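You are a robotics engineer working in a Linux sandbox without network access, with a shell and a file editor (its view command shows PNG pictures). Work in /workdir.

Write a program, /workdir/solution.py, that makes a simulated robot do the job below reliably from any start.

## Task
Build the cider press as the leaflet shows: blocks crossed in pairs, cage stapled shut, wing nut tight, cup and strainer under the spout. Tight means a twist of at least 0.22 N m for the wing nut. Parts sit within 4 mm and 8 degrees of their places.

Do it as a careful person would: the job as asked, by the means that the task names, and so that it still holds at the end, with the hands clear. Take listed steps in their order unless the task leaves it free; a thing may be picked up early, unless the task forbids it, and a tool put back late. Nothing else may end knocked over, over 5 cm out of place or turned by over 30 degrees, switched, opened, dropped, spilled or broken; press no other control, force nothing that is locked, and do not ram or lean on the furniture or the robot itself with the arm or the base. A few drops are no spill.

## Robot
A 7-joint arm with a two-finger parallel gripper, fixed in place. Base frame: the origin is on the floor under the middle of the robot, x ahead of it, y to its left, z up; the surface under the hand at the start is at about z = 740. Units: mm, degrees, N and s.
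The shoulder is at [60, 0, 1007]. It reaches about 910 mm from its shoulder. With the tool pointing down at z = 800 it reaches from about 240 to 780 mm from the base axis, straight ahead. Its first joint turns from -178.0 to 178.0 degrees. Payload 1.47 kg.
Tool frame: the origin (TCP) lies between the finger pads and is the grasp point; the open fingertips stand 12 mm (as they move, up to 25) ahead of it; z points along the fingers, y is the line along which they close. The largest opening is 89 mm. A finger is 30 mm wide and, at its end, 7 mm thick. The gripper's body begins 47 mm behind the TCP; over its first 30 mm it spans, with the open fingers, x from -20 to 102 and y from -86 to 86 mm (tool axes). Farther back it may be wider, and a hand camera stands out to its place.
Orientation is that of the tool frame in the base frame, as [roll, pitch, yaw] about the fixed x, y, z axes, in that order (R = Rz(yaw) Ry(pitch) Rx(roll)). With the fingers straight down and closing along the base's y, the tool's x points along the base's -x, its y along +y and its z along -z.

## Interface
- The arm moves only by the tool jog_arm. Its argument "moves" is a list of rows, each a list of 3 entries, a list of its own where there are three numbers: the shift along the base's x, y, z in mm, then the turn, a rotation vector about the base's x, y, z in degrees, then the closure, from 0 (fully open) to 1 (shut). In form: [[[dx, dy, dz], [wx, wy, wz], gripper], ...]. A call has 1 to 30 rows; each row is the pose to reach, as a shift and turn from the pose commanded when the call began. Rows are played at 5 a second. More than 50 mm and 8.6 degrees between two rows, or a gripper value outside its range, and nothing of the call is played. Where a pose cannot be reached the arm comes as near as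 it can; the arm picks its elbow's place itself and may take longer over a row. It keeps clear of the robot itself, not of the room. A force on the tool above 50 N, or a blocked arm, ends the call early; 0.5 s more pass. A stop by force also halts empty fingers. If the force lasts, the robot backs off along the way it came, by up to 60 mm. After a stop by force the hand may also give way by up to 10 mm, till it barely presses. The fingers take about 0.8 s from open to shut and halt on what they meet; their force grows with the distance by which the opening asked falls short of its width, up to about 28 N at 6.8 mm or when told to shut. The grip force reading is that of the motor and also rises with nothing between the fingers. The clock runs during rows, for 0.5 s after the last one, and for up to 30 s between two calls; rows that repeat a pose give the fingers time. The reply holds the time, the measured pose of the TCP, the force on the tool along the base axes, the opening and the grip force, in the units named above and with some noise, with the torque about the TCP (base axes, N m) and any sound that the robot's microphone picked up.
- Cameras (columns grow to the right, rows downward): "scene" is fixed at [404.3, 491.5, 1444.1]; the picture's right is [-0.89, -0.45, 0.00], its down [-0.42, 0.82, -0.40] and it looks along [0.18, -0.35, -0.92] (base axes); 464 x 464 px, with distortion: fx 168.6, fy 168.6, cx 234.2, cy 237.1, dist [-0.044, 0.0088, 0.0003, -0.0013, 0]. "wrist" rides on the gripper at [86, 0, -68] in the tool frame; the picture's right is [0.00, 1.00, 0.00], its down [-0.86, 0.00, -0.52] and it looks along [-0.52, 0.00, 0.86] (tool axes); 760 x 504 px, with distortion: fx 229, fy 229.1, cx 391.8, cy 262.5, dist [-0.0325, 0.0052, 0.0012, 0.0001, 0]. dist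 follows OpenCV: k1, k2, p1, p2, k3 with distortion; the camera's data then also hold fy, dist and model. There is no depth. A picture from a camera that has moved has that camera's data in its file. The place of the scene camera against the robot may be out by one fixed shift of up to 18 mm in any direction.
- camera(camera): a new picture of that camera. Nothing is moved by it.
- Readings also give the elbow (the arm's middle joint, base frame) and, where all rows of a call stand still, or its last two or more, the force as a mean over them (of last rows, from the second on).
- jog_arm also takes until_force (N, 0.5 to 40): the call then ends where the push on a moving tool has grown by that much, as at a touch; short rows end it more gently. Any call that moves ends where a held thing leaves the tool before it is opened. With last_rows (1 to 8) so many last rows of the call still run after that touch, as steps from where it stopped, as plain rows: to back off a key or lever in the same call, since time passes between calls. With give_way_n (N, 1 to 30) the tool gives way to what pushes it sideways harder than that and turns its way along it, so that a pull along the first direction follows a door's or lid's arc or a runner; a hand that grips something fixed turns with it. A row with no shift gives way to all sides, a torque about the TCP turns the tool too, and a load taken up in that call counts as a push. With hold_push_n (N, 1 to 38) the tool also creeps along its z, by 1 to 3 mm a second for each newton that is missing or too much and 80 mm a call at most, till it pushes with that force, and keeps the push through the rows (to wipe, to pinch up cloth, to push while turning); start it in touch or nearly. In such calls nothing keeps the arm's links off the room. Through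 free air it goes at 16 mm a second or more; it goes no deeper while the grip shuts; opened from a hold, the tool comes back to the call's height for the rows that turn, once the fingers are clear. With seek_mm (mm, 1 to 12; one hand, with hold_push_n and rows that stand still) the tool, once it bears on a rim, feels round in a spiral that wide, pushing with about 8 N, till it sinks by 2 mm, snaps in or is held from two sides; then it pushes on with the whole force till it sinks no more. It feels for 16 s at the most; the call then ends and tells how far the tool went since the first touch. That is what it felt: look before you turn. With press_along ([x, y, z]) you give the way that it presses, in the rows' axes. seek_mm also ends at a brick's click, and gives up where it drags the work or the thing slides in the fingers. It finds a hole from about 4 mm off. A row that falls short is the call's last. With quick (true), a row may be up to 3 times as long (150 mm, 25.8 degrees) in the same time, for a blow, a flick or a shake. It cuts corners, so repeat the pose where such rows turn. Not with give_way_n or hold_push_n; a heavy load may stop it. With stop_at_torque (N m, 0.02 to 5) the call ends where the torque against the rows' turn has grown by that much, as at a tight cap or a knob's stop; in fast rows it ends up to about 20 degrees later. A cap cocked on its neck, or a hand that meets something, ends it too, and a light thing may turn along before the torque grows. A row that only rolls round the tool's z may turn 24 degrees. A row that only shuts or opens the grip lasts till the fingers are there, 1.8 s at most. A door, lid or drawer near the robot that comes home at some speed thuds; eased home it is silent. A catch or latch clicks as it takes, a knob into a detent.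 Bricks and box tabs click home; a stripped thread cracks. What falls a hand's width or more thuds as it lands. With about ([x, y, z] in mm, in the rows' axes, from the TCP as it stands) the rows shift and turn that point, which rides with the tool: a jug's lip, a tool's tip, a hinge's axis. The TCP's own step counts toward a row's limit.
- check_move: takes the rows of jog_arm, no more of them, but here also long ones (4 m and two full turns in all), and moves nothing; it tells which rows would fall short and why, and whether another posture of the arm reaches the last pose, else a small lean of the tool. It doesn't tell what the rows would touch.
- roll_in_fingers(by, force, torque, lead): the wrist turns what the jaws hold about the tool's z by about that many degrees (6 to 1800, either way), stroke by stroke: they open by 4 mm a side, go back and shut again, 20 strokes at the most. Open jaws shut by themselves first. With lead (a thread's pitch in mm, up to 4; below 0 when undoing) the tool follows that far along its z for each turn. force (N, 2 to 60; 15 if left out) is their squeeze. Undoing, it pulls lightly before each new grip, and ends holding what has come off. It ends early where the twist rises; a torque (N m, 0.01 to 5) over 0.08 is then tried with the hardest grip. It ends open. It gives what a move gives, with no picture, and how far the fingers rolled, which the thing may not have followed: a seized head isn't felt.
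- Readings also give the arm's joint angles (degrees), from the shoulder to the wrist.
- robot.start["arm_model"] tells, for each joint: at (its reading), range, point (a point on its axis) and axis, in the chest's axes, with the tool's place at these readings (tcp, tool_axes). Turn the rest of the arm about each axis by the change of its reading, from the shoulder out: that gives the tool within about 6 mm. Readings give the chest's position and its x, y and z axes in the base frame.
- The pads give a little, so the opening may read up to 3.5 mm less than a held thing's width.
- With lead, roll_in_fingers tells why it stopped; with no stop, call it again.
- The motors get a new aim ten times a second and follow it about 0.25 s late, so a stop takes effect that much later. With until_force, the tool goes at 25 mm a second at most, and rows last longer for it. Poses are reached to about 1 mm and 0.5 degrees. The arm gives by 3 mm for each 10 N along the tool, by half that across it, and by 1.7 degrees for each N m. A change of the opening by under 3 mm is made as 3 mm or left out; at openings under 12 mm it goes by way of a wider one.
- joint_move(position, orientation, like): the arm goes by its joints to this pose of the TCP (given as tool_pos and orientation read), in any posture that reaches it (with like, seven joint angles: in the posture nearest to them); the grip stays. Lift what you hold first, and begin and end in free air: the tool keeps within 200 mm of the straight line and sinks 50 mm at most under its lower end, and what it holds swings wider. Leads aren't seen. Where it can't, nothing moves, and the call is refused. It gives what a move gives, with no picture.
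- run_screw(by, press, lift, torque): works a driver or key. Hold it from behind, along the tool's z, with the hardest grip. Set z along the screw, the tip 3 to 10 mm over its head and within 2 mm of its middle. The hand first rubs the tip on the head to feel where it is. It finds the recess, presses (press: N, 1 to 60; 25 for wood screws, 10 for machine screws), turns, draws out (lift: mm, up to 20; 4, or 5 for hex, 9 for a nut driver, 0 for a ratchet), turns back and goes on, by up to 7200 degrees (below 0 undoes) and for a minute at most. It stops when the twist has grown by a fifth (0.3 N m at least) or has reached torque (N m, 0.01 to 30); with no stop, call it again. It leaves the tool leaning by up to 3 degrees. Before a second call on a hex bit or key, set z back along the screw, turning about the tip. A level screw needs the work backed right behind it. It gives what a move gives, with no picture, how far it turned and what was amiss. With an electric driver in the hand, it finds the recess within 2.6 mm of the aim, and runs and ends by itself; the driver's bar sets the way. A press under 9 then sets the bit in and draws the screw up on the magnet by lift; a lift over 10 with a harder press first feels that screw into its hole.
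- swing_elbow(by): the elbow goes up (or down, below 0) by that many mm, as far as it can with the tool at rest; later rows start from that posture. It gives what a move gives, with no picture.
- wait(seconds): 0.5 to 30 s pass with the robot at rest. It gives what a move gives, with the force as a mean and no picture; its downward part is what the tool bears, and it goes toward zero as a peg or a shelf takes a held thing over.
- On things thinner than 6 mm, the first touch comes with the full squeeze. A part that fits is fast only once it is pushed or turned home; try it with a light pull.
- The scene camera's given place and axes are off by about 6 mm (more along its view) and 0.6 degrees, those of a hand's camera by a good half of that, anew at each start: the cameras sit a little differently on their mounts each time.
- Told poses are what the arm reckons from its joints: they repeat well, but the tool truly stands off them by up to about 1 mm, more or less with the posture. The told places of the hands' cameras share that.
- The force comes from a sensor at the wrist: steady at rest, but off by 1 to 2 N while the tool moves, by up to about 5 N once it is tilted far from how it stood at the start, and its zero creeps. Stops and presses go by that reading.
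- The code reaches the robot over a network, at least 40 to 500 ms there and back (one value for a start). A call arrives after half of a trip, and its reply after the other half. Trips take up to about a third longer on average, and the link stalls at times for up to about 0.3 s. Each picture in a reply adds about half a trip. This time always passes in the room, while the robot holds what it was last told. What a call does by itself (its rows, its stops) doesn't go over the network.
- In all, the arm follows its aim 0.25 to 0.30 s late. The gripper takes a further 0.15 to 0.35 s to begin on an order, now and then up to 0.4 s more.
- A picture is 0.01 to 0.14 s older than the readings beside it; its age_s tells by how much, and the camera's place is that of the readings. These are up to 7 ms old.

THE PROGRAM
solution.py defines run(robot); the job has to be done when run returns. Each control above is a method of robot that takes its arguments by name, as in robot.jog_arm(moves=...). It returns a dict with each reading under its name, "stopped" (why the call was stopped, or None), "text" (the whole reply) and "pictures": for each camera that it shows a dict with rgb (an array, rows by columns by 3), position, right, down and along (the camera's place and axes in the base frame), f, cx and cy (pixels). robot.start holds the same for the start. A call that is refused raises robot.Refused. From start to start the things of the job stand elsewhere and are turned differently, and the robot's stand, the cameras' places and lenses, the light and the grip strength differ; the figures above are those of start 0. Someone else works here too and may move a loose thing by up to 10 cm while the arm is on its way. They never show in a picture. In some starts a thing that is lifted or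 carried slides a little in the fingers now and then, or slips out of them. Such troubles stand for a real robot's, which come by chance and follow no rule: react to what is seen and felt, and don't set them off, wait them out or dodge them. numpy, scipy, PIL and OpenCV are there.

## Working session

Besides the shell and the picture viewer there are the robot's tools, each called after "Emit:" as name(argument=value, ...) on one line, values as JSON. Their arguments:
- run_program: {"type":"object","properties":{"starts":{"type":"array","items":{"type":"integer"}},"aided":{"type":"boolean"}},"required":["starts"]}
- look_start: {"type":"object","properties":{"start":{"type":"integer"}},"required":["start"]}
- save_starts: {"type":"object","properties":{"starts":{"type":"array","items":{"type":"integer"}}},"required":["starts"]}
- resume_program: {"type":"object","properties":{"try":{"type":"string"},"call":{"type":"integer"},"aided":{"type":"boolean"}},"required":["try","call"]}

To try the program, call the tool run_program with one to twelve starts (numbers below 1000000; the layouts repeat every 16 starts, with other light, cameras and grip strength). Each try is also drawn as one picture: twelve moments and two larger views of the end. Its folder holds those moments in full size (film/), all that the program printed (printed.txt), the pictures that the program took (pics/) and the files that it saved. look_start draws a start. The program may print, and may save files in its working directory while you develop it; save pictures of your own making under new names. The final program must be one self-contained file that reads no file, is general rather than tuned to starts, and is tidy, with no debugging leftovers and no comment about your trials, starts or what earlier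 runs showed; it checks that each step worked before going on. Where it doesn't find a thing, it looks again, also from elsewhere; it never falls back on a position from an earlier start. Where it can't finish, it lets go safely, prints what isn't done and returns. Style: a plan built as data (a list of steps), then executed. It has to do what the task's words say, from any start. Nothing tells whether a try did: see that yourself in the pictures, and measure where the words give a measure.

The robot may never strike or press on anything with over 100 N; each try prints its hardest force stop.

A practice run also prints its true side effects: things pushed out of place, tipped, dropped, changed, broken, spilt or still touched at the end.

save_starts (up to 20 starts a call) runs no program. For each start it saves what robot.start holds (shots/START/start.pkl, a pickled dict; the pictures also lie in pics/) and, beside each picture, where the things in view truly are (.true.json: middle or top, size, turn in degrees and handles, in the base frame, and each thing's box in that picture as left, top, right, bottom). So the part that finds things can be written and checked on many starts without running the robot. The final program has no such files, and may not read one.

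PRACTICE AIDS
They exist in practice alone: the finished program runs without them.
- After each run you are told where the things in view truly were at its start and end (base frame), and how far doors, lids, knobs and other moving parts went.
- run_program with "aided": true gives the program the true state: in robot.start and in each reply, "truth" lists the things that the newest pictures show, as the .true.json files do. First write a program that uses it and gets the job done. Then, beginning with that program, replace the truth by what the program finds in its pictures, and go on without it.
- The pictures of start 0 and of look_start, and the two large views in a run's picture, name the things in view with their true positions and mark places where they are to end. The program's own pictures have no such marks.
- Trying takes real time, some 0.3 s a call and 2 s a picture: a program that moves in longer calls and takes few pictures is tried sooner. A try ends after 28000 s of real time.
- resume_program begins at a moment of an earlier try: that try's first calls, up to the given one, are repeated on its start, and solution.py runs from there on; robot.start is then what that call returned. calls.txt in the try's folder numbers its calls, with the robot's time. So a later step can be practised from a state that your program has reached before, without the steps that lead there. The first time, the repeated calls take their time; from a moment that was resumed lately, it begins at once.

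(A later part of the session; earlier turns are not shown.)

```bash
cd /workdir && cat src/00* 2>/dev/null; cat src/10_geometry.py src/20_hand.py src/25_parts.py
```

```text
from contextlib import suppress
from copy import copy
from dataclasses import dataclass, field, replace
from functools import cached_property, lru_cache
from itertools import islice, product

import cv2
import numpy as np
from scipy import fft, linalg
from scipy.spatial import ConvexHull
from scipy.spatial.transform import Rotation

# ------------------------------------------------------------------ geometry

UP = np.array([0.0, 0.0, 1.0])


def shift(x=0.0, y=0.0, z=0.0):
    pose = np.eye(4)
    pose[:3, 3] = x, y, z
    return pose


def turn(x=0.0, y=0.0, z=0.0):
    """The pose of a rotation vector, in degrees."""
    pose = np.eye(4)
    pose[:3, :3] = cv2.Rodrigues(np.radians([float(x), float(y), float(z)]))[0]
    return pose


def inverse(pose):
    back = np.eye(4)
    back[:3, :3] = pose[:3, :3].T
    back[:3, 3] = -pose[:3, :3].T @ pose[:3, 3]
    return back


def apply(pose, points):
    return np.asarray(points, float) @ pose[:3, :3].T + pose[:3, 3]


def unit(vectors):
    return vectors / np.maximum(np.linalg.norm(vectors, axis=-1, keepdims=True), 1e-9)


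def wrap(degrees):
    return (degrees + 180.0) % 360.0 - 180.0


def yaw_of(pose):
    return np.degrees(np.arctan2(pose[1, 0], pose[0, 0]))


def between(start, end):
    """Shift and rotation vector, in the base's axes, from one pose to another."""
    spin = Rotation.from_matrix(end[:3, :3] @ start[:3, :3].T).as_rotvec(degrees=True)
    return end[:3, 3] - start[:3, 3], spin


def apart(start, end):
    """Distance and angle between two poses."""
    return tuple(np.linalg.norm(part) for part in between(start, end))


def moved(pose, by, spin=(0, 0, 0)):
    """A pose shifted, and turned about its own origin, in the base's axes."""
    return shift(*(pose[:3, 3] + by)) @ turn(*spin) @ shift(*-pose[:3, 3]) @ pose


def spun(pose, angle, about=None):
    """A pose turned about the vertical through a point, or through its origin."""
    about = pose[:3, 3] if about is None else about
    return shift(*about) @ turn(z=angle) @ shift(*-about) @ pose


def level(pose):
    """A pose at the same place and with the same heading, but level."""
    return shift(*pose[:3, 3]) @ turn(z=yaw_of(pose))


def steps_to(start, end, length, angle):
    """Poses along the straight way, the end included, no more than that length and angle apart."""
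    by, spin = between(start, end)
    count = max(1, int(np.ceil(max(np.linalg.norm(by) / length, np.linalg.norm(spin) / angle))))
    return [moved(start, by * share, spin * share) for share in np.arange(1, count + 1) / count]


def arc(radius, first=0.0, last=360.0, count=25):
    angles = np.radians(np.linspace(first, last, count))
    return radius * np.c_[np.cos(angles), np.sin(angles)]


def at_height(outline, z):
    return np.c_[outline, np.full(len(outline), float(z))]


class Shape:
    """A rigid thing: convex solids, which hide and obstruct, and the edges that a picture shows."""

    def __init__(self, gleams=False):
        self.gleams, self.hulls, self.rounds = gleams, [], []
        self.edge_points, self.edge_ways = np.zeros((0, 3)), np.zeros((0, 3))
        self.planes, self.first_plane = np.zeros((0, 4)), []

    def solid(self, corners, at=np.eye(4)):
        corners = apply(at, corners)
        faces = ConvexHull(corners).equations
        faces = faces[np.unique(faces.round(3) + 0.0, axis=0, return_index=True)[1]]
        self.hulls.append(corners)
        self.first_plane.append(len(self.planes))
        self.planes = np.vstack([self.planes, faces])
        self.corners = np.vstack(self.hulls)
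        self.middle, self.half = (self.corners.min(0) + self.corners.max(0)) / 2, np.ptp(self.corners, axis=0) / 2
        self.radius = np.linalg.norm(self.corners - self.middle, axis=1).max()
        return self

    def path(self, corners, at=np.eye(4), spacing=3.0):
        corners = apply(at, corners)
        for a, b in zip(corners[:-1], corners[1:]):
            count = max(1, int(np.linalg.norm(b - a) / spacing + 0.37))
            self.edge_points = np.vstack([self.edge_points, a + np.outer((np.arange(count) + 0.5) / count, b - a)])
            self.edge_ways = np.vstack([self.edge_ways, np.tile(unit(b - a), (count, 1))])
        return self

    def circle(self, radius, z, at=np.eye(4), first=0.0, last=360.0):
        count = max(16, int(np.radians(last - first) * radius / 3.0))
        rim = at_height(arc(radius, first, last, 2 * count + 1)[1::2], z)
        self.edge_points = np.vstack([self.edge_points, apply(at, rim)])
        self.edge_ways = np.vstack([self.edge_ways, unit(np.cross(UP, rim)) @ at[:3, :3].T])
        return self

    def prism(self, outline, z0, z1, at=np.eye(4), edges=True):
        low, high = at_height(outline, z0), at_height(outline, z1)
        if edges:
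            for corners in [np.vstack([low, low[:1]]), np.vstack([high, high[:1]]), *zip(low, high)]:
                self.path(corners, at)
        return self.solid(np.vstack([low, high]), at)

    def box(self, x0, x1, y0, y1, z0, z1, at=np.eye(4), edges=True):
        return self.prism([(x0, y0), (x1, y0), (x1, y1), (x0, y1)], z0, z1, at, edges)

    def drum(self, radius, z0, z1, at=np.eye(4), rims=True, sides=True):
        if rims:
            self.circle(radius, z0, at).circle(radius, z1, at)
        if sides and z1 - z0 > 6:
            self.rod(*apply(at, np.outer((z0 + 1.3, z1 - 1.3), UP)), radius, radius)
        return self.prism(arc(radius, count=13 if radius < 10 else 25)[:-1], z0, z1, at, edges=False)

    def rod(self, a, b, radius_a, radius_b, spacing=2.6, faces=np.zeros((0, 3))):
        """The outline of a round surface from a to b, all round or only between faces with these normals."""
        count = max(2, int(np.linalg.norm(b - a) / spacing))
        shares = (np.arange(count)[:, None] + 0.5) / count
        self.rounds.append((a + shares * (b - a), unit(b - a), radius_a + shares * (radius_b - radius_a), faces))
        return self

    def rounded_box(self, half_sizes, radius, at):
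        signs = np.array(list(product((-1, 1), repeat=3)))
        inner = apply(at, signs * (np.array(half_sizes) - radius))
        for a, b in zip(*np.nonzero(np.triu(signs @ signs.T == 1))):
            self.rod(inner[a], inner[b], radius, radius, 1.8, (at[:3, :3] * signs[a]).T[signs[a] == signs[b]])
        ball = radius * unit(np.array(list(product((-1, 0, 1), repeat=3)), float))
        return self.solid((inner[:, None] + ball @ at[:3, :3].T).reshape(-1, 3))

    def edges(self, eye):
        """Points on the edges and outlines that an eye there may see, and their directions."""
        points, ways = [self.edge_points], [self.edge_ways]
        for line, axis, radii, faces in self.rounds:
            toward = eye - line[0] - axis * ((eye - line[0]) @ axis)
            sine = radii.mean() / max(np.linalg.norm(toward), 1e-6)
            for side in (-1, 1) if sine < 0.8 else ():
                out = sine * unit(toward) + side * np.sqrt(1 - sine ** 2) * np.cross(axis, unit(toward))
                if (faces @ out > -0.01).all():
                    points.append(line + radii * out)
                    ways.append(np.tile(unit(points[-1][-1] - points[-1][0]), (len(line), 1)))
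        return np.vstack(points), np.vstack(ways)

    def distance(self, points):
        """How far, at least, each point lies outside."""
        heights = points @ self.planes[:, :3].T + self.planes[:, 3]
        return np.maximum.reduceat(heights, self.first_plane, axis=1).min(1)

    def hides(self, eye, points, grow=-0.35):
        """Which points the solids, grown by that much, hide from the eye."""
        start = points @ self.planes[:, :3].T + self.planes[:, 3] - grow
        rate = unit(eye - points) @ self.planes[:, :3].T
        cross = -start / np.where(np.abs(rate) < 1e-9, 1e-9, rate)
        entering = rate <= -1e-9
        enter = np.maximum.reduceat(np.where(entering, cross, 0.0), self.first_plane, axis=1)
        leave = np.minimum.reduceat(np.where(entering, np.inf, cross), self.first_plane, axis=1)
        leave = np.minimum(leave, np.linalg.norm(eye - points, axis=1)[:, None])
        return (leave > np.maximum(enter, 0.0) + 0.05).any(1)


def clearance(points, bodies, far=20.0):
    """How near points come to these (shape, pose) bodies; far, if they keep farther off than that."""
    least = far
    for shape, pose in bodies:
        local = apply(inverse(pose), points)
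        local = local[(np.abs(local - shape.middle) < shape.half + least).all(1)]
        if len(local):
            least = min(least, shape.distance(local).min())
    return least


# ------------------------------------------------------------------ the hand

OPEN = 88.8
WRIST = 247.0       # how far the wrist lies behind the TCP


def tool_down(yaw, lean=0.0):
    """Fingers down with the camera toward yaw; a lean tips the hand's back toward the camera's side."""
    return turn(z=yaw) @ turn(y=lean) @ turn(x=180)


def tip_of(gap):
    """How far the fingertips stand ahead of the TCP at an opening."""
    return np.sqrt(55.0 ** 2 - (gap / 2 - 9.0) ** 2) - 29.9


def hand_shape(gap):
    """Fingers, linkage and body at an opening, in the tool's frame."""
    return _hand_shape(int(round(gap)))


@lru_cache(maxsize=None)
def _hand_shape(gap):
    half, tip, hand = gap / 2, tip_of(gap), Shape()
    for at in (np.eye(4), turn(z=180)):
        hand.box(-15.5, 15.5, half, half + 7, tip - 39, tip, at, edges=False)
        hand.box(-13, 13, half + 4, half + 12, tip - 44, tip - 11, at, edges=False)
        knuckle = [(half + 33, tip - 58), (half + 33, tip - 68), (half + 5, tip - 50)]
        for rest in ([(half + 5, tip - 36), (half + 17, tip - 38)], [(48, -97), (14, -76)]):
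            hand.solid([(x, y, z) for x in (-13, 13) for y, z in knuckle + rest], at)
    return hand.solid([(x * a, y * b, z) for a in (-1, 1) for b in (-1, 1) for x, y, z in (
        (20, 40, -47), (15, 50, -49), (26, 44, -56), (20, 54, -60), (30, 30, -77), (22, 54, -90),
        (34, 20, -110), (38, 12, -150), (20, 47, -145))])


def skin(corners, spacing):
    """Points all over the surface of a convex solid."""
    points = []
    for a, b, c in corners[ConvexHull(corners).simplices]:
        count = int(max(np.linalg.norm([b - a, c - a, c - b], axis=1)) / (spacing / 2)) + 1
        points += [a + (i * (b - a) + j * (c - a)) / count for i in range(count + 1) for j in range(count + 1 - i)]
    points = np.vstack([corners, points])
    thinned = np.unique(np.floor(points / spacing), axis=0, return_index=True)[1]
    return np.vstack([corners, points[thinned]])


@lru_cache(maxsize=None)
def _hand_skin(gap):
    rear = Shape().box(-58, -30, -16, 16, -123, -85, edges=False)
    rear.solid([(x, y, z) for y in (-22, 22) for x, z in ((104, -56), (120, -84), (112, -102), (84, -106), (66, -78))])
    rear.solid([(x, y, z) for y in (-10, 10) for x, z in ((76, -86), (86, -100), (30, -132), (30, -112))])
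    rear.drum(39, -190, -150).box(-11, 11, -56, -30, -184, -162, edges=False)
    hulls = _hand_shape(gap).hulls
    pads, links = hulls[0:8:4], hulls[1:4] + hulls[5:]
    return (np.vstack([skin(hull, 5.0) for hull in pads]),
            np.vstack([skin(hull, 9.0) for hull in links + rear.hulls]))


def hand_skin(gap):
    """Points on the two pads, and on all the rest of the hand with its camera and boxes."""
    return _hand_skin(int(round(gap)))


@dataclass(eq=False)
class Grip:
    """A way to hold a thing: the tool's pose in the thing's frame, and the point between the pads.

    With a skew the jaws come on turned by that much, and line the thing up as they shut.
    """
    pose: np.ndarray
    point: np.ndarray
    width: float
    cost: float
    skew: float = 0.0

    @property
    def opening(self):
        return min(OPEN, self.width + 22 + 0.9 * abs(self.skew))

    @property
    def release(self):
        return self.width + 9


def pinches(floor, height, width, yaws, leans, offsets=(0,), skews=(0,), cost=0.0):
    """Grips on a thing of some width that rises by a height from the floor down to which the pads may reach."""
    pad = np.array([(x, 0, tip_of(width) - z) for x in np.linspace(-15, 15, 31) for z in range(38)])
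    grips = []
    for yaw, lean, offset, skew in product(yaws, leans, offsets, skews):
        across, _, up = apply(tool_down(0, lean), pad).T
        at = floor @ turn(z=yaw) @ shift(offset)
        pose = at @ shift(-across[up < up.min() + height].mean(), 0, -up.min()) @ tool_down(0, lean)
        grips.append(Grip(pose, at[:3, 3], width, cost + (lean / 30) ** 2 + (offset / 30) ** 2 + abs(skew) / 8, skew))
    return grips


# ----------------------------------------------------------------- the things
# Each shape stands on z = 0 as it lies on the table. The press's x axis runs from the spindle to the spout.

TABLE = 740.0
BOARD, FLOOR, SPINDLE_TOP, CUP_X = 16.0, 103.3, 247.4, 131.8
LUG_X, LUG_Y, LUG_TOP = 12.0, 91.0, 86.0
LUGS = [(LUG_X, LUG_Y, LUG_TOP), (LUG_X, -LUG_Y, LUG_TOP)]
REST_TOP = 32.3
LYING = shift(0, 9, 6) @ turn(x=90)     # a staple on its side, from the frame in which its legs point down
LEG = 25.0
NUT_START, NUT_SEAT, PITCH = FLOOR + 129.5, FLOOR + 119.3, 2.0
STANDOFF = 45.0                         # the last look at a thing is from this far above the grip


def press_shape():
    press = Shape().box(-110.3, 173.7, -107, 107, 0, BOARD).drum(98.8, 99, FLOOR, rims=False, sides=False)
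    for radius, z in ((98.8, 114.3), (93.6, 114.3), (93.6, FLOOR), (98.8, 99)):
        press.circle(radius, z, first=10, last=350)
    for angle in range(15, 360, 15):
        press.box(93.6, 98.3, -12.6, 12.6, 99, 114.3, turn(z=angle), edges=False)
    for side in (1, -1):
        press.box(-2, 2, side * 71.3, side * 87.4, FLOOR, 116)
        press.box(98.8, 117.2, side * 11.3, side * 14.7, 99.5, 112.3)
        press.box(-13, 13, -3.5, 3.5, BOARD, BOARD + 8, shift(CUP_X - 11, side * 31.5) @ turn(z=side * 18), edges=False)
    press.box(93.6, 117.2, -11.3, 11.3, 99.5, FLOOR, edges=False)
    press.drum(6.7, FLOOR, SPINDLE_TOP - 5, rims=False).drum(4, SPINDLE_TOP - 5, SPINDLE_TOP, rims=False, sides=False)
    press.circle(4, SPINDLE_TOP).circle(27.1, BOARD, shift(CUP_X)).circle(23.8, BOARD, shift(CUP_X))
    for angle in (60, 180, 300):
        press.drum(6.5, BOARD, 99, turn(z=angle) @ shift(88.7), rims=False)
    return press


def cage_shape():
    cage = Shape()
    for stave in range(8):
        cage.box(70.7, 78.3, -11.15, 11.15, 0, 94, turn(z=(stave - 3.5) * 22.12))
    for z0, z1 in ((14, 30), (70, 86)):
        cage.circle(80.5, z0, first=-84, last=84).circle(80.5, z1, first=-84, last=84)
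        for angle in range(-77, 78, 14):
            cage.box(78.3, 80, -9.8, 9.8, z0, z1, turn(z=angle), edges=False)
    for side in (1, -1):
        at = shift(LUG_X, side * LUG_Y)
        cage.drum(7.3, 69, LUG_TOP, at).circle(3.3, LUG_TOP, at)
    return cage


def moon_shape():
    moon = Shape().box(24.2, 43.4, -42.6, 42.6, 12, 26).prism(arc(65.6, -76, 76, 13), 0, 12, edges=False)
    for side in (1, -1):
        moon.prism([(1, side * 15.5), (1, side * 65.6), (16, side * 63.6), (16, side * 8)], 0, 12, edges=False)
    for z in (0, 12):
        moon.circle(65.6, z, first=-89, last=89).circle(15.5, z, first=-86, last=86)
        moon.path([(1, 15.5, z), (1, 65.6, z)]).path([(1, -15.5, z), (1, -65.6, z)])
    return moon


def nut_shape():
    nut = Shape().drum(14.8, 0, 20).circle(7.6, 20)
    wing = [(13, 2), (21.5, 6.3), (29.7, 20.5), (29.1, 32), (26.8, 35.3), (18.2, 34.1), (13, 20)]
    for angle in (0, 180):
        nut.prism(wing, -3.9, 3.9, turn(z=angle) @ turn(x=90))
    return nut


def staple_shape():
    staple = Shape(gleams=True).rounded_box((17.7, 5.8, 8.8), 2.5, LYING @ shift(z=9))
    for side in (1, -1):
        at = LYING @ shift(side * LUG_X)
        staple.drum(1.9, -19.5, 0, at, rims=False).drum(0.6, -LEG, -19.5, at, rims=False, sides=False)
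        staple.rod(*apply(at, [(0, 0, -19.5), (0, 0, -LEG)]), 1.9, 0.5, spacing=1.3)
        staple.path([(-0.3, 0, -LEG), (0.3, 0, -LEG)], at, spacing=0.2)
    return staple


def cup_shape():
    cup = Shape().drum(27, 0, 54).circle(23.9, 54).circle(27, 43.9).circle(27, 49.5)
    cup.drum(3.5, 14, 41, shift(45.3), rims=False)
    for z in (12.9, 42.8):
        cup.drum(3.5, 27, 43, shift(z=z) @ turn(y=90), rims=False)
    return cup.path([(29, -3.4, 44), (47, -3.4, 44), (48.8, 0, 44), (47, 3.4, 44), (29, 3.4, 44)], spacing=1.5)


def strainer_shape():
    strainer = Shape().circle(29, 17).circle(26.9, 17).circle(29, 7).circle(19.9, 9).circle(15.9, 2)
    for angle in range(0, 360, 20):
        strainer.box(26.9, 28.6, -5, 5, 7, 17, turn(z=angle), edges=False)
        strainer.box(19.9, 28, -4.4, 4.4, 7, 9, turn(z=angle), edges=False)
    return strainer.drum(17, 0, 2, rims=False, sides=False)


def rest_shape():
    rest = Shape().box(-44.8, 44.8, -29.8, 29.8, 0, REST_TOP)
    for x in (-24, 24):
        for y in (-LUG_X, LUG_X):
            rest.circle(3.5, REST_TOP, shift(x, y))
    return rest


def leaflet_shape():
    """The sheet leans back along its x axis; its foot lies along y."""
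    leaflet = Shape().prism([(0, 0), (0, 4), (151, 265), (190, 0)], -210, 210, turn(x=90), edges=False)
    for y in (-210, -120, -40, 40, 120, 210):
        leaflet.path([(0, y, 4.5), (136, y, 240)], spacing=8)
    return leaflet.path([(0, -210, 4), (0, 210, 4)], spacing=8)


@dataclass(eq=False)
class Kind:
    """A kind of thing: how many there are, their shape, its turn of symmetry, where it shows which colour, its grips."""
    name: str
    count: int
    shape: Shape
    period: float
    colour: str
    spots: np.ndarray
    grips: list = ()
    rests: tuple = (np.eye(4),)     # the ways in which it may lie on the table


def spots_along(x0, x1, y, z):
    return at_height(np.c_[np.linspace(x0, x1, 9), np.full(9, y)], z)


LEANS, FAR_LEANS, SKEWS = (0, 12, -12, 24, -24, 35, -36, -48), (-36, -48, -56), (25, -25, 42, -42)
PRESS = Kind("press", 1, press_shape(), 360, "red", at_height(arc(50), FLOOR))
LEAFLET = Kind("leaflet", 1, leaflet_shape(), 360, "pale",
               np.array([(x, y, 6 + x * 1.73) for x in range(10, 71, 15) for y in range(-180, 181, 60)]))
CAGE = Kind("cage half", 2, cage_shape(), 360, "wood", at_height(arc(74.5, -77.4, 77.4, 8), 94),
            [grip for gap in (0, 1, -1, 2, -2) for grip in
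             pinches(turn(z=22.12 * gap) @ shift(74.8, 0, 70), 24, 11.4, (90, -90), LEANS, cost=2.5 * abs(gap))])
DISC = Kind("drain disc", 1, Shape().drum(67.8, 0, 10).drum(13.8, 10, 24).circle(7.9, 24), 0, "wood",
            at_height(arc(50), 10), pinches(shift(z=12), 12, 27.6, (0,), (0, 20, -20, 37, 41, -40)))
MOON = Kind("half-moon board", 2, moon_shape(), 360, "wood", at_height(arc(55, -80, 80, 12), 12),
            pinches(shift(33.8, 0, 14), 12, 19.2, (90, -90), LEANS, (0, 14, -14, 24, -24))
            + pinches(shift(33.8, 0, 14), 12, 19.2, (90, -90), FAR_LEANS, skews=SKEWS))
REST = Kind("staple rest", 1, rest_shape(), 180, "wood", spots_along(-35, 35, 0, REST_TOP))
PLATE = Kind("pressure plate", 1, Shape().drum(43.8, 0, 6).drum(15.7, 6, 18).circle(8, 18), 0, "red",
             at_height(arc(32), 6), pinches(shift(z=8), 10, 31.4, (0,), LEANS))
CUP = Kind("cup", 1, cup_shape(), 360, "pale", at_height(arc(25.5), 54),
           pinches(shift(z=32), 22, 54, (0, 180), LEANS)
           + pinches(shift(z=32), 22, 54, (25, -25, 48, -48, 132, -132, 155, -155), LEANS, cost=1)
           + pinches(shift(z=47.5), 6.5, 54, (70, -70, 90, -90, 110, -110), LEANS, cost=4))
BLOCK = Kind("block", 6, Shape().box(-49.7, 49.7, -10.85, 10.85, 0, 20), 180, "wood", spots_along(-42, 42, 0, 20),
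             pinches(shift(z=3), 17, 21.7, (0,), LEANS, (0, 22, -22, 30, -30))
             + pinches(shift(z=3), 17, 21.7, (0,), FAR_LEANS, skews=SKEWS))
STRAINER = Kind("strainer", 1, strainer_shape(), 0, "grey", at_height(arc(23), 9),
                pinches(shift(z=4), 13, 58, (0,), LEANS))
WASHER = Kind("washer", 1, Shape().drum(17.6, 0, 5).circle(8.4, 5), 0, "brass", at_height(arc(13), 5),
              pinches(shift(z=-3), 8, 35.2, (0,), LEANS) + pinches(shift(z=1.6), 3.4, 35.2, (0,), LEANS, cost=5),
              (shift(z=8.2), np.eye(4)))
NUT = Kind("wing nut", 1, nut_shape(), 180, "dark",
           np.vstack([at_height(arc(11, count=9), 20), [(22, 0, 34), (-22, 0, 34)]]),
           pinches(shift(z=3), 17, 29.6, (0,), LEANS) + pinches(shift(z=18.5), 14, 59, (90,), LEANS, cost=2)
           + pinches(shift(z=3), 17, 29.6, (20, -20), FAR_LEANS, cost=3))
STAPLE = Kind("staple", 2, staple_shape(), 360, "brass", spots_along(-13, 13, 0, 12),
              pinches(shift(z=2), 9.5, 35, (90, -90), (0, 20, -20, 35, -45, -50, -55))
              + pinches(shift(z=2), 9.5, 35, (90, -90), FAR_LEANS, skews=(20, -20))
              + pinches(shift(0, 12.7, 2), 9.5, 42.6, (0, 180), (0, 12, -12, -24, -36), cost=4)
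              + pinches(LYING @ shift(z=3), 15, 35, (90, -90), (0, 12, -12, 24, -24, -36), (0, 6, -6))
              + pinches(LYING @ shift(z=10), 8, 11, (0, 180), (0, -12, -24, -36), cost=2))
KINDS = [PRESS, LEAFLET, CAGE, DISC, MOON, REST, PLATE, CUP, BLOCK, STRAINER, WASHER, NUT, STAPLE]
TINTS = {   # the least and the most redness, yellowness and lightness, against the table's grey
    "red": ((0.55, -0.3, -2.0), (2.5, 0.5, 0.3)),
    "wood": ((0.08, 0.17, -0.9), (0.5, 0.68, 0.7)),
    "brass": ((0.0, 0.55, -0.9), (0.55, 2.5, 1.0)),
    "dark": ((-0.18, -0.18, -3.0), (0.2, 0.2, -0.3)),
    "pale": ((-0.15, -0.15, 0.03), (0.22, 0.22, 2.0)),
    "grey": ((-0.15, -0.15, -0.5), (0.15, 0.15, 1.2)),
}


@dataclass(eq=False)
class Thing:
    kind: Kind
    pose: np.ndarray
    sure: bool = True       # the last look at its place showed it there
    built: bool = False
    setbacks: int = 0
    way_out: tuple = ()     # offsets by which it leaves a tight place, the farthest first

    @property
    def body(self):
        return self.kind.shape, self.pose

    @property
    def middle(self):
        return apply(self.pose, self.kind.shape.middle)
```

```bash
cd /workdir && cat src/30_vision.py
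```

```text
# -------------------------------------------------------------------- vision

SUM = np.ones((1, 3), np.float32)


def told_camera(picture):
    """The pose of a picture's camera as the robot tells it."""
    pose = shift(*picture["position"])
    axes = np.array([picture["right"], picture["down"], picture["along"]], float)
    pose[:3, :3] = Rotation.from_matrix(axes.T).as_matrix()
    return pose


def edge_field(image):
    """How clear the edges at each pixel are (0 to 1), with twice their normal's angle as the phase."""
    dx, dy = (cv2.Sobel(image, -1, *order, scale=0.125) for order in ((1, 0), (0, 1)))
    square = cv2.transform(dx * dx - dy * dy, SUM) + 2j * cv2.transform(dx * dy, SUM)
    return square / (np.abs(square) + (0.012 * (cv2.transform(image, SUM) + 120)) ** 2)


class View:
    """A picture of the hand's camera, with the tool's pose, the camera's place on it and the jaws' opening."""

    def __init__(self, picture, tool, mount, gap):
        self.rgb = np.ascontiguousarray(picture["rgb"])
        self.smooth = cv2.GaussianBlur(self.rgb.astype(np.float32), (0, 0), 0.6)
        self.tool, self.mount, self.gap = tool, mount, gap
        self.focus = np.array([picture["f"], picture.get("fy", picture["f"])], float)
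        self.centre = np.array([picture["cx"], picture["cy"]], float) - 0.5
        self.warp = np.array(picture.get("dist", np.zeros(5)), float)

    @property
    def camera(self):
        return self.tool @ self.mount

    @property
    def eye(self):
        return self.camera[:3, 3]

    @cached_property
    def dulled(self):
        """The same view with all that is as yellow as brass painted flat, so that its gleams give no edges."""
        view, (_, green, blue) = copy(self), np.split(self.smooth, 3, axis=2)
        brass = np.clip(((green - blue) / (green + blue + 25) - 0.1) / 0.3, 0, 1)
        view.smooth = self.smooth * (1 - brass) ** 2 + brass * np.float32([255, 255, 0])
        vars(view).pop("blurred_edges", None)
        return view

    def suited(self, shape):
        return self.dulled if shape.gleams else self

    @cached_property
    def blurred_edges(self):
        edges = edge_field(self.smooth)
        return cv2.GaussianBlur(np.dstack([edges.real, edges.imag]).astype(np.float32), (0, 0), 2.0)

    def project(self, points):
        """Pixels of points; those behind or far beside the camera land outside the picture."""
        local = apply(inverse(self.camera), points)
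        depth = np.maximum(local[..., 2], 1e-3)
        x, y = np.clip(local[..., 0] / depth, -3, 3), np.clip(local[..., 1] / depth, -3, 3)
        k1, k2, p1, p2, k3 = self.warp
        r2 = x * x + y * y
        gain = 1 + r2 * (k1 + r2 * (k2 + r2 * k3))
        bent = [x * gain + 2 * p1 * x * y + p2 * (r2 + 2 * x * x), y * gain + p1 * (r2 + 2 * y * y) + 2 * p2 * x * y]
        return np.stack(bent, -1) * self.focus + self.centre

    def bearings(self, pixels):
        """Unit rays through pixels, in the camera's axes."""
        bent = ((np.asarray(pixels, float) - self.centre) / self.focus).reshape(-1, 1, 2)
        flat = cv2.undistortPoints(bent, np.eye(3), self.warp).reshape(-1, 2)
        return unit(at_height(flat, 1.0))

    def sample(self, pixels, image=None):
        pixels = pixels.astype(np.float32)
        return cv2.remap(self.smooth if image is None else image, pixels[..., 0], pixels[..., 1], cv2.INTER_LINEAR,
                         borderMode=cv2.BORDER_REPLICATE)

    def in_frame(self, pixels, margin=4):
        return ((pixels >= margin) & (pixels < np.array(self.rgb.shape[1::-1]) - margin)).all(-1)

    def shows(self, points, things=()):
        """Which points lie in the picture, hidden neither by the hand nor by these (shape, pose) things."""
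        free = self.in_frame(self.project(points))
        for shape, pose, grow in [(hand_shape(self.gap), self.tool, 1.2)] + [(*thing, -0.35) for thing in things]:
            if free.any():
                back = inverse(pose)
                free[free] = ~shape.hides(apply(back, self.eye), apply(back, points[free]), grow)
        return free

    def tint(self, points):
        """Redness, yellowness and lightness at these points, against the grey of the table round about."""
        around = at_height(np.vstack([arc(radius) for radius in range(40, 241, 40)]) + points[:, :2].mean(0), TABLE)
        spots, table = (np.log(self.sample(self.project(where)[None])[0] + 5) for where in (points, around))
        table = table[np.argsort(np.ptp(table, axis=1) + ~self.shows(around))[:len(table) // 3]]
        red, green, blue = np.median(spots, 0) - np.median(table, 0)
        return np.array([red - green, green - blue, green])

    def across(self, points, ways):
        """Pixels of edge points, and unit steps in the picture across their edges."""
        pixels = self.project(points)
        along = unit(self.project(points + 0.1 * ways) - pixels)
        return pixels, along[..., ::-1] * (-1, 1)

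    def steepness(self, pixels, normals, reach):
        """Offsets across each edge, the colour's slope at them, and the brightness round about."""
        offsets = np.arange(-reach - 1.0, reach + 1.01, 0.5)
        line = pixels[:, None] + offsets[:, None] * normals[:, None]
        along = np.c_[normals[:, 1], -normals[:, 0]][:, None]
        colours = (self.sample(line - along) + self.sample(line) + self.sample(line + along)) / 3
        slope = np.linalg.norm(colours[:, 2:] - colours[:, :-2], axis=2)
        return offsets[1:-1], slope, colours.mean((1, 2))[:, None] + 40.0

    def nearest_edges(self, pixels, normals, reach):
        """For each point: how far across lies the likeliest edge of the picture, and how clear that is (0 to 1)."""
        offsets, slope, light = self.steepness(pixels, normals, reach)
        before, here, after = slope[:, :-2], slope[:, 1:-1], slope[:, 2:]
        clear = np.where((here >= before) & (here > after), np.clip((here - 2.5) / light / 0.1, 0, 1), 0.0)
        merit = clear * (here / light) ** 0.25 * np.exp(-(offsets[1:-1] / (0.6 * reach + 0.4)) ** 2)
        best = np.arange(len(pixels)), merit.argmax(1)
        fine = 0.25 * (before - after)[best] / np.minimum((before + after - 2 * here)[best], -1e-6)
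        return offsets[1:-1][best[1]] + np.clip(fine, -0.25, 0.25), clear[best]


def visible_edges(shape, pose, view, others):
    """The edge points of a shape that a view shows, and their directions, in the shape's axes."""
    points, ways = shape.edges(apply(inverse(pose), view.eye))
    placed = apply(pose, points)
    end_on = np.abs((unit(placed - view.eye) * (ways @ pose[:3, :3].T)).sum(1)) > 0.97
    keep = view.shows(placed, [(shape, pose), *others]) & ~end_on
    return points[keep], ways[keep]


def misfit(view, pose, edges, reach):
    """For placed edge points: the pixels that each moves per mm, that it is off, and how clear its edge is."""
    points, ways = apply(pose, edges[0]), edges[1] @ pose[:3, :3].T
    pixels, normals = view.across(points, ways)
    rates = np.stack([((view.project(points + 0.1 * axis) - pixels) * normals).sum(1) / 0.1 for axis in np.eye(3)], 1)
    return (points, rates, *view.nearest_edges(pixels, normals, reach))


def leverage(points, rates, frame):
    """The pixels that points move per mm along, and per degree about, the axes of a frame."""
    return np.c_[rates @ frame[:3, :3], np.radians(np.cross(points - frame[:3, 3], rates)) @ frame[:3, :3]]


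def borne_out(misses, clear):
    return np.minimum(2 * clear, 1) * (np.abs(misses) < 0.9)


def best_step(equations, strayed, leeway, reach):
    """The step that best explains the misses, with outliers played down, and the share of edges borne out."""
    rows, misses, clear = (np.concatenate(part) for part in zip(*equations))
    stiffness, step = 1.0 / np.maximum(leeway, 1e-3) ** 2, np.zeros(len(leeway))
    for _ in range(4):
        trust = 0.5 * clear / (1 + ((misses - rows @ step) / (0.3 * reach)) ** 2)
        step = np.linalg.solve(rows.T * trust @ rows + np.diag(stiffness), rows.T * trust @ misses - stiffness * strayed)
    return step, borne_out(misses, clear).mean()


def fit(shape, guess, views, leeway, others=(), reaches=(6, 4, 3, 2, 2, 1.5, 1.5), frame=None):
    """Fits a shape's edges to pictures. Gives the pose and the share of its edges that the pictures bear out.

    leeway: how far the guess may be off along (mm) and about (degrees) the axes of a frame, or the base's at its middle.
    """
    frame = shift(*apply(guess, shape.middle)) if frame is None else frame
    pose, strayed, views = guess, np.zeros(6), [view.suited(shape) for view in views]
    for count, reach in enumerate(reaches):
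        if count % 3 == 0:
            seen = [visible_edges(shape, pose, view, others) for view in views]
        misfits = [misfit(view, pose, edges, reach) for view, edges in zip(views, seen) if len(edges[0]) >= 8]
        if not misfits:
            return guess, 0.0
        equations = [(leverage(points, rates, frame), misses, clear) for points, rates, misses, clear in misfits]
        step, support = best_step(equations, strayed, np.array(leeway, float), reach)
        strayed += step
        pose = frame @ shift(*strayed[:3]) @ turn(*strayed[3:]) @ inverse(frame) @ guess
    return pose, support


def weakest_support(shape, pose, view, others, axes):
    """The share of edges borne out among those that hold a shape against the shift, along some axes, for which it is least."""
    edges = visible_edges(shape, pose, view, others)
    if len(edges[0]) < 8:
        return 0.0
    _, rates, misses, clear = misfit(view.suited(shape), pose, edges, 1.5)
    rates = rates @ axes
    return linalg.eigvalsh(rates.T * borne_out(misses, clear) @ rates, rates.T @ rates + 1e-6 * np.eye(axes.shape[1]))[0]


def likeliest(shape, guess, view, moves, others, doubts=0.0):
    """The few unlike moves (poses that act on the guess) after which a shape's edges meet most edges of a picture."""
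    points, ways = (part[::len(part) // 120 + 1] for part in visible_edges(shape, guess, view, others))
    if len(points) < 8:
        return []
    turns = (moves @ guess)[:, :3, :3].transpose(0, 2, 1)
    placed = points @ turns + (moves @ guess)[:, None, :3, 3]
    pixels, normals = view.across(placed, ways @ turns)
    edges = view.sample(pixels, view.suited(shape).blurred_edges) @ [1, -1j]
    chosen = []
    for index in np.argsort(doubts - (edges * (normals @ [1, 1j]) ** 2).real.mean(1))[:100]:
        if all(np.linalg.norm(placed[index] - placed[other], axis=1).max() > 6 for other in chosen):
            chosen.append(index)
    return moves[chosen[:4]]


def locate(shape, guess, view, leeway, others, period):
    """Fits a shape to a close view: near the guess or, failing that, shifted and turned. Gives its pose and support."""
    def fit_from(start):
        pose, support = fit(shape, start, [view], leeway, others)
        return pose, (support + 2 * weakest_support(shape, pose, view, others, level(pose)[:3, :2])) / 3

    near = fit_from(guess)
    if near[1] > 0.72:
        return near
    span, spins = np.arange(-21, 22, 3), np.outer(range(-48, 49, 6) if period else [0], UP)
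    moves = moves_about(apply(guess, shape.middle), product(span, span, [0]), spins)
    far = [fit_from(move @ guess) for move in likeliest(shape, guess, view, moves, others)]
    return max([found for found in far if found[1] > near[1] + 0.08], key=lambda found: found[1], default=near)


def locate_held(shape, guess, point, view, others):
    """Fits a shape that the pads hold at a point. Gives its pose, and whether it has slid from the guess.

    One view tells little along its line of sight, so the guess holds unless a slide clearly changes the picture.
    """
    closing = view.tool[:3, 1]
    across = unit(np.cross(closing, apply(guess, point) - view.eye))
    axes = np.eye(4)
    axes[:3, :3] = np.c_[across, closing, np.cross(across, closing)]

    def fit_from(start, depth):
        pose, support = fit(shape, start, [view], (2, 0.7, depth, 1.5, 3 * depth, 1.5), others, (4, 3, 2, 1.5, 1.5),
                            shift(*apply(start, point)) @ axes)
        return pose, (support + 3 * weakest_support(shape, pose, view, others, across[:, None])) / 4

    near, support = fit_from(guess, 0.5)
    global DBG; DBG=[support,0]
    down = unit(closing * closing[2] - UP)
    slides = np.array(list(product(np.arange(-8, 25, 2), np.arange(-12, 13, 3))))
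    spins = np.arange(-40, 41, 4)
    moves = moves_about(apply(guess, point), slides @ [down, np.cross(down, closing)], np.outer(spins, closing))
    doubts = (((slides / (150, 40)) ** 2).sum(1)[:, None] + (spins / 130) ** 2).ravel()
    far = [fit_from(move @ guess, 1.5) for move in likeliest(shape, guess, view, moves, others, doubts)]
    DBG[1]=max([f[1] for f in far],default=0)
    far = [found for found in far if found[1] > max(support + 0.2, 0.5)]
    return (max(far, key=lambda found: found[1])[0], True) if far else (near, False)


def moves_about(point, shifts, spins):
    """All pairs of a shift and a turn about a point, as poses."""
    turns = np.array([shift(*point) @ turn(*spin) @ shift(*-point) for spin in spins])
    return (np.array([shift(*by) for by in shifts])[:, None] @ turns).reshape(-1, 4, 4)


def calibrate(shape, guess, views, others=()):
    """Fits a fixed thing together with the camera's place on the hand. Gives its pose, that place and the support."""
    leeway = np.array([20, 20, 0.2, 0.05, 0.05, 3, 3, 3, 8, 0.6, 0.6, 0.6])
    pose, mount, strayed = guess, views[0].mount, np.zeros(12)
    for count, reach in enumerate((10, 8, 6, 4, 3, 2, 2, 1.5, 1.5, 1.5)):
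        if count % 3 == 0:
            seen = [visible_edges(shape, pose, view, others) for view in views]
        equations = []
        for view, edges in zip(views, seen):
            if len(edges[0]) >= 8:
                points, rates, misses, clear = misfit(view, pose, edges, reach)
                rows = np.c_[leverage(points, rates, shift(*pose[:3, 3])), -leverage(points, rates, view.camera)]
                equations.append((rows, misses, clear))
        step, support = best_step(equations, strayed, leeway, reach)
        strayed += step
        pose, mount = moved(pose, step[:3], step[3:6]), mount @ shift(*step[6:9]) @ turn(*step[9:])
        for view in views:
            view.mount = mount
    return pose, mount, support


class Chart:
    """A patch of the table on which the edges of several pictures are laid together, height by height."""
    CELL, COARSE = 2.0, 8

    def __init__(self, frame, half_sizes, views, others):
        self.frame, self.views, self.others, self.layers = frame, views, others, {}
        self.counts = [fft.next_fast_len(int(half / self.CELL / self.COARSE * 2) + 1) for half in half_sizes]
        self.size = tuple(self.COARSE * count for count in self.counts)
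        cells = np.meshgrid(*((np.arange(count) + 0.5) * self.COARSE - 0.5 for count in self.counts))
        self.grid = self.place_of(np.stack(cells, -1).reshape(-1, 2))

    def place_of(self, cells):
        return apply(self.frame, at_height((cells - np.array(self.size) / 2) * self.CELL, 0))

    def spread(self, values):
        return cv2.resize(values.reshape(*self.counts[::-1], -1).astype(np.float32), self.size)

    def layer(self, height):
        """The spectrum of the edges' doubled directions at a height above the table."""
        if height not in self.layers:
            points, total, weights = self.grid + height * UP, 0.0, 0.02
            for view in self.views:
                trust = view.shows(points, self.others) * (400 / np.linalg.norm(points - view.eye, axis=1)) ** 4
                if trust.any():
                    trust = self.spread(np.minimum(trust, 3))
                    total = total + trust * edge_field(view.sample(self.spread(view.project(points))))
                    weights = weights + trust
            self.layers[height] = fft.fft2(np.zeros(self.size[::-1], np.complex64) + total / weights)
        return self.layers[height]

    def matches(self, shape, period, rest):
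        """The level poses, best first, at which a shape's outline from above meets the most edges."""
        points, ways = shape.edges(shape.middle + 900 * UP)
        keep = (np.abs(ways[:, 2]) < 0.3) & ~shape.hides(shape.middle + 900 * UP, points)
        points, ways = apply(rest, points[keep]), ways[keep]
        heights = np.round(points[:, 2] / 4) * 4
        levels, members = np.unique(heights, return_counts=True)
        levels = levels[np.argsort(-members)[:2]]
        best, yaws = np.full(self.size[::-1], -1, np.float32), np.zeros(self.size[::-1], np.float32)
        for yaw in np.linspace(0, period, int(np.radians(period) * shape.radius / 5) + 1, endpoint=False):
            spectrum = 0
            for level in levels:
                cells = np.round(apply(turn(z=yaw), points[heights == level])[:, 1::-1] / self.CELL).astype(int)
                normals = 1j * (ways[heights == level] @ [1, 1j, 0]) * np.exp(1j * np.radians(yaw))
                pattern = np.zeros(self.size[::-1], np.complex64)
                np.add.at(pattern, tuple((cells % self.size[::-1]).T), normals ** 2)
                spectrum = spectrum + self.layer(level) * fft.fft2(pattern).conj()
            score = fft.ifft2(spectrum).real / np.isin(heights, levels).sum()
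            yaws[score > best] = yaw
            best = np.maximum(best, score)
        rows, columns = np.nonzero((best == cv2.dilate(best, np.ones((13, 13)))) & (best > 0.33))
        for index in np.argsort(-best[rows, columns])[:150]:
            row, column = rows[index], columns[index]
            place = self.place_of(np.array([[column, row]]))[0]
            yield shift(*place) @ turn(z=yaw_of(self.frame) + yaws[row, column]) @ rest, best[row, column]
```

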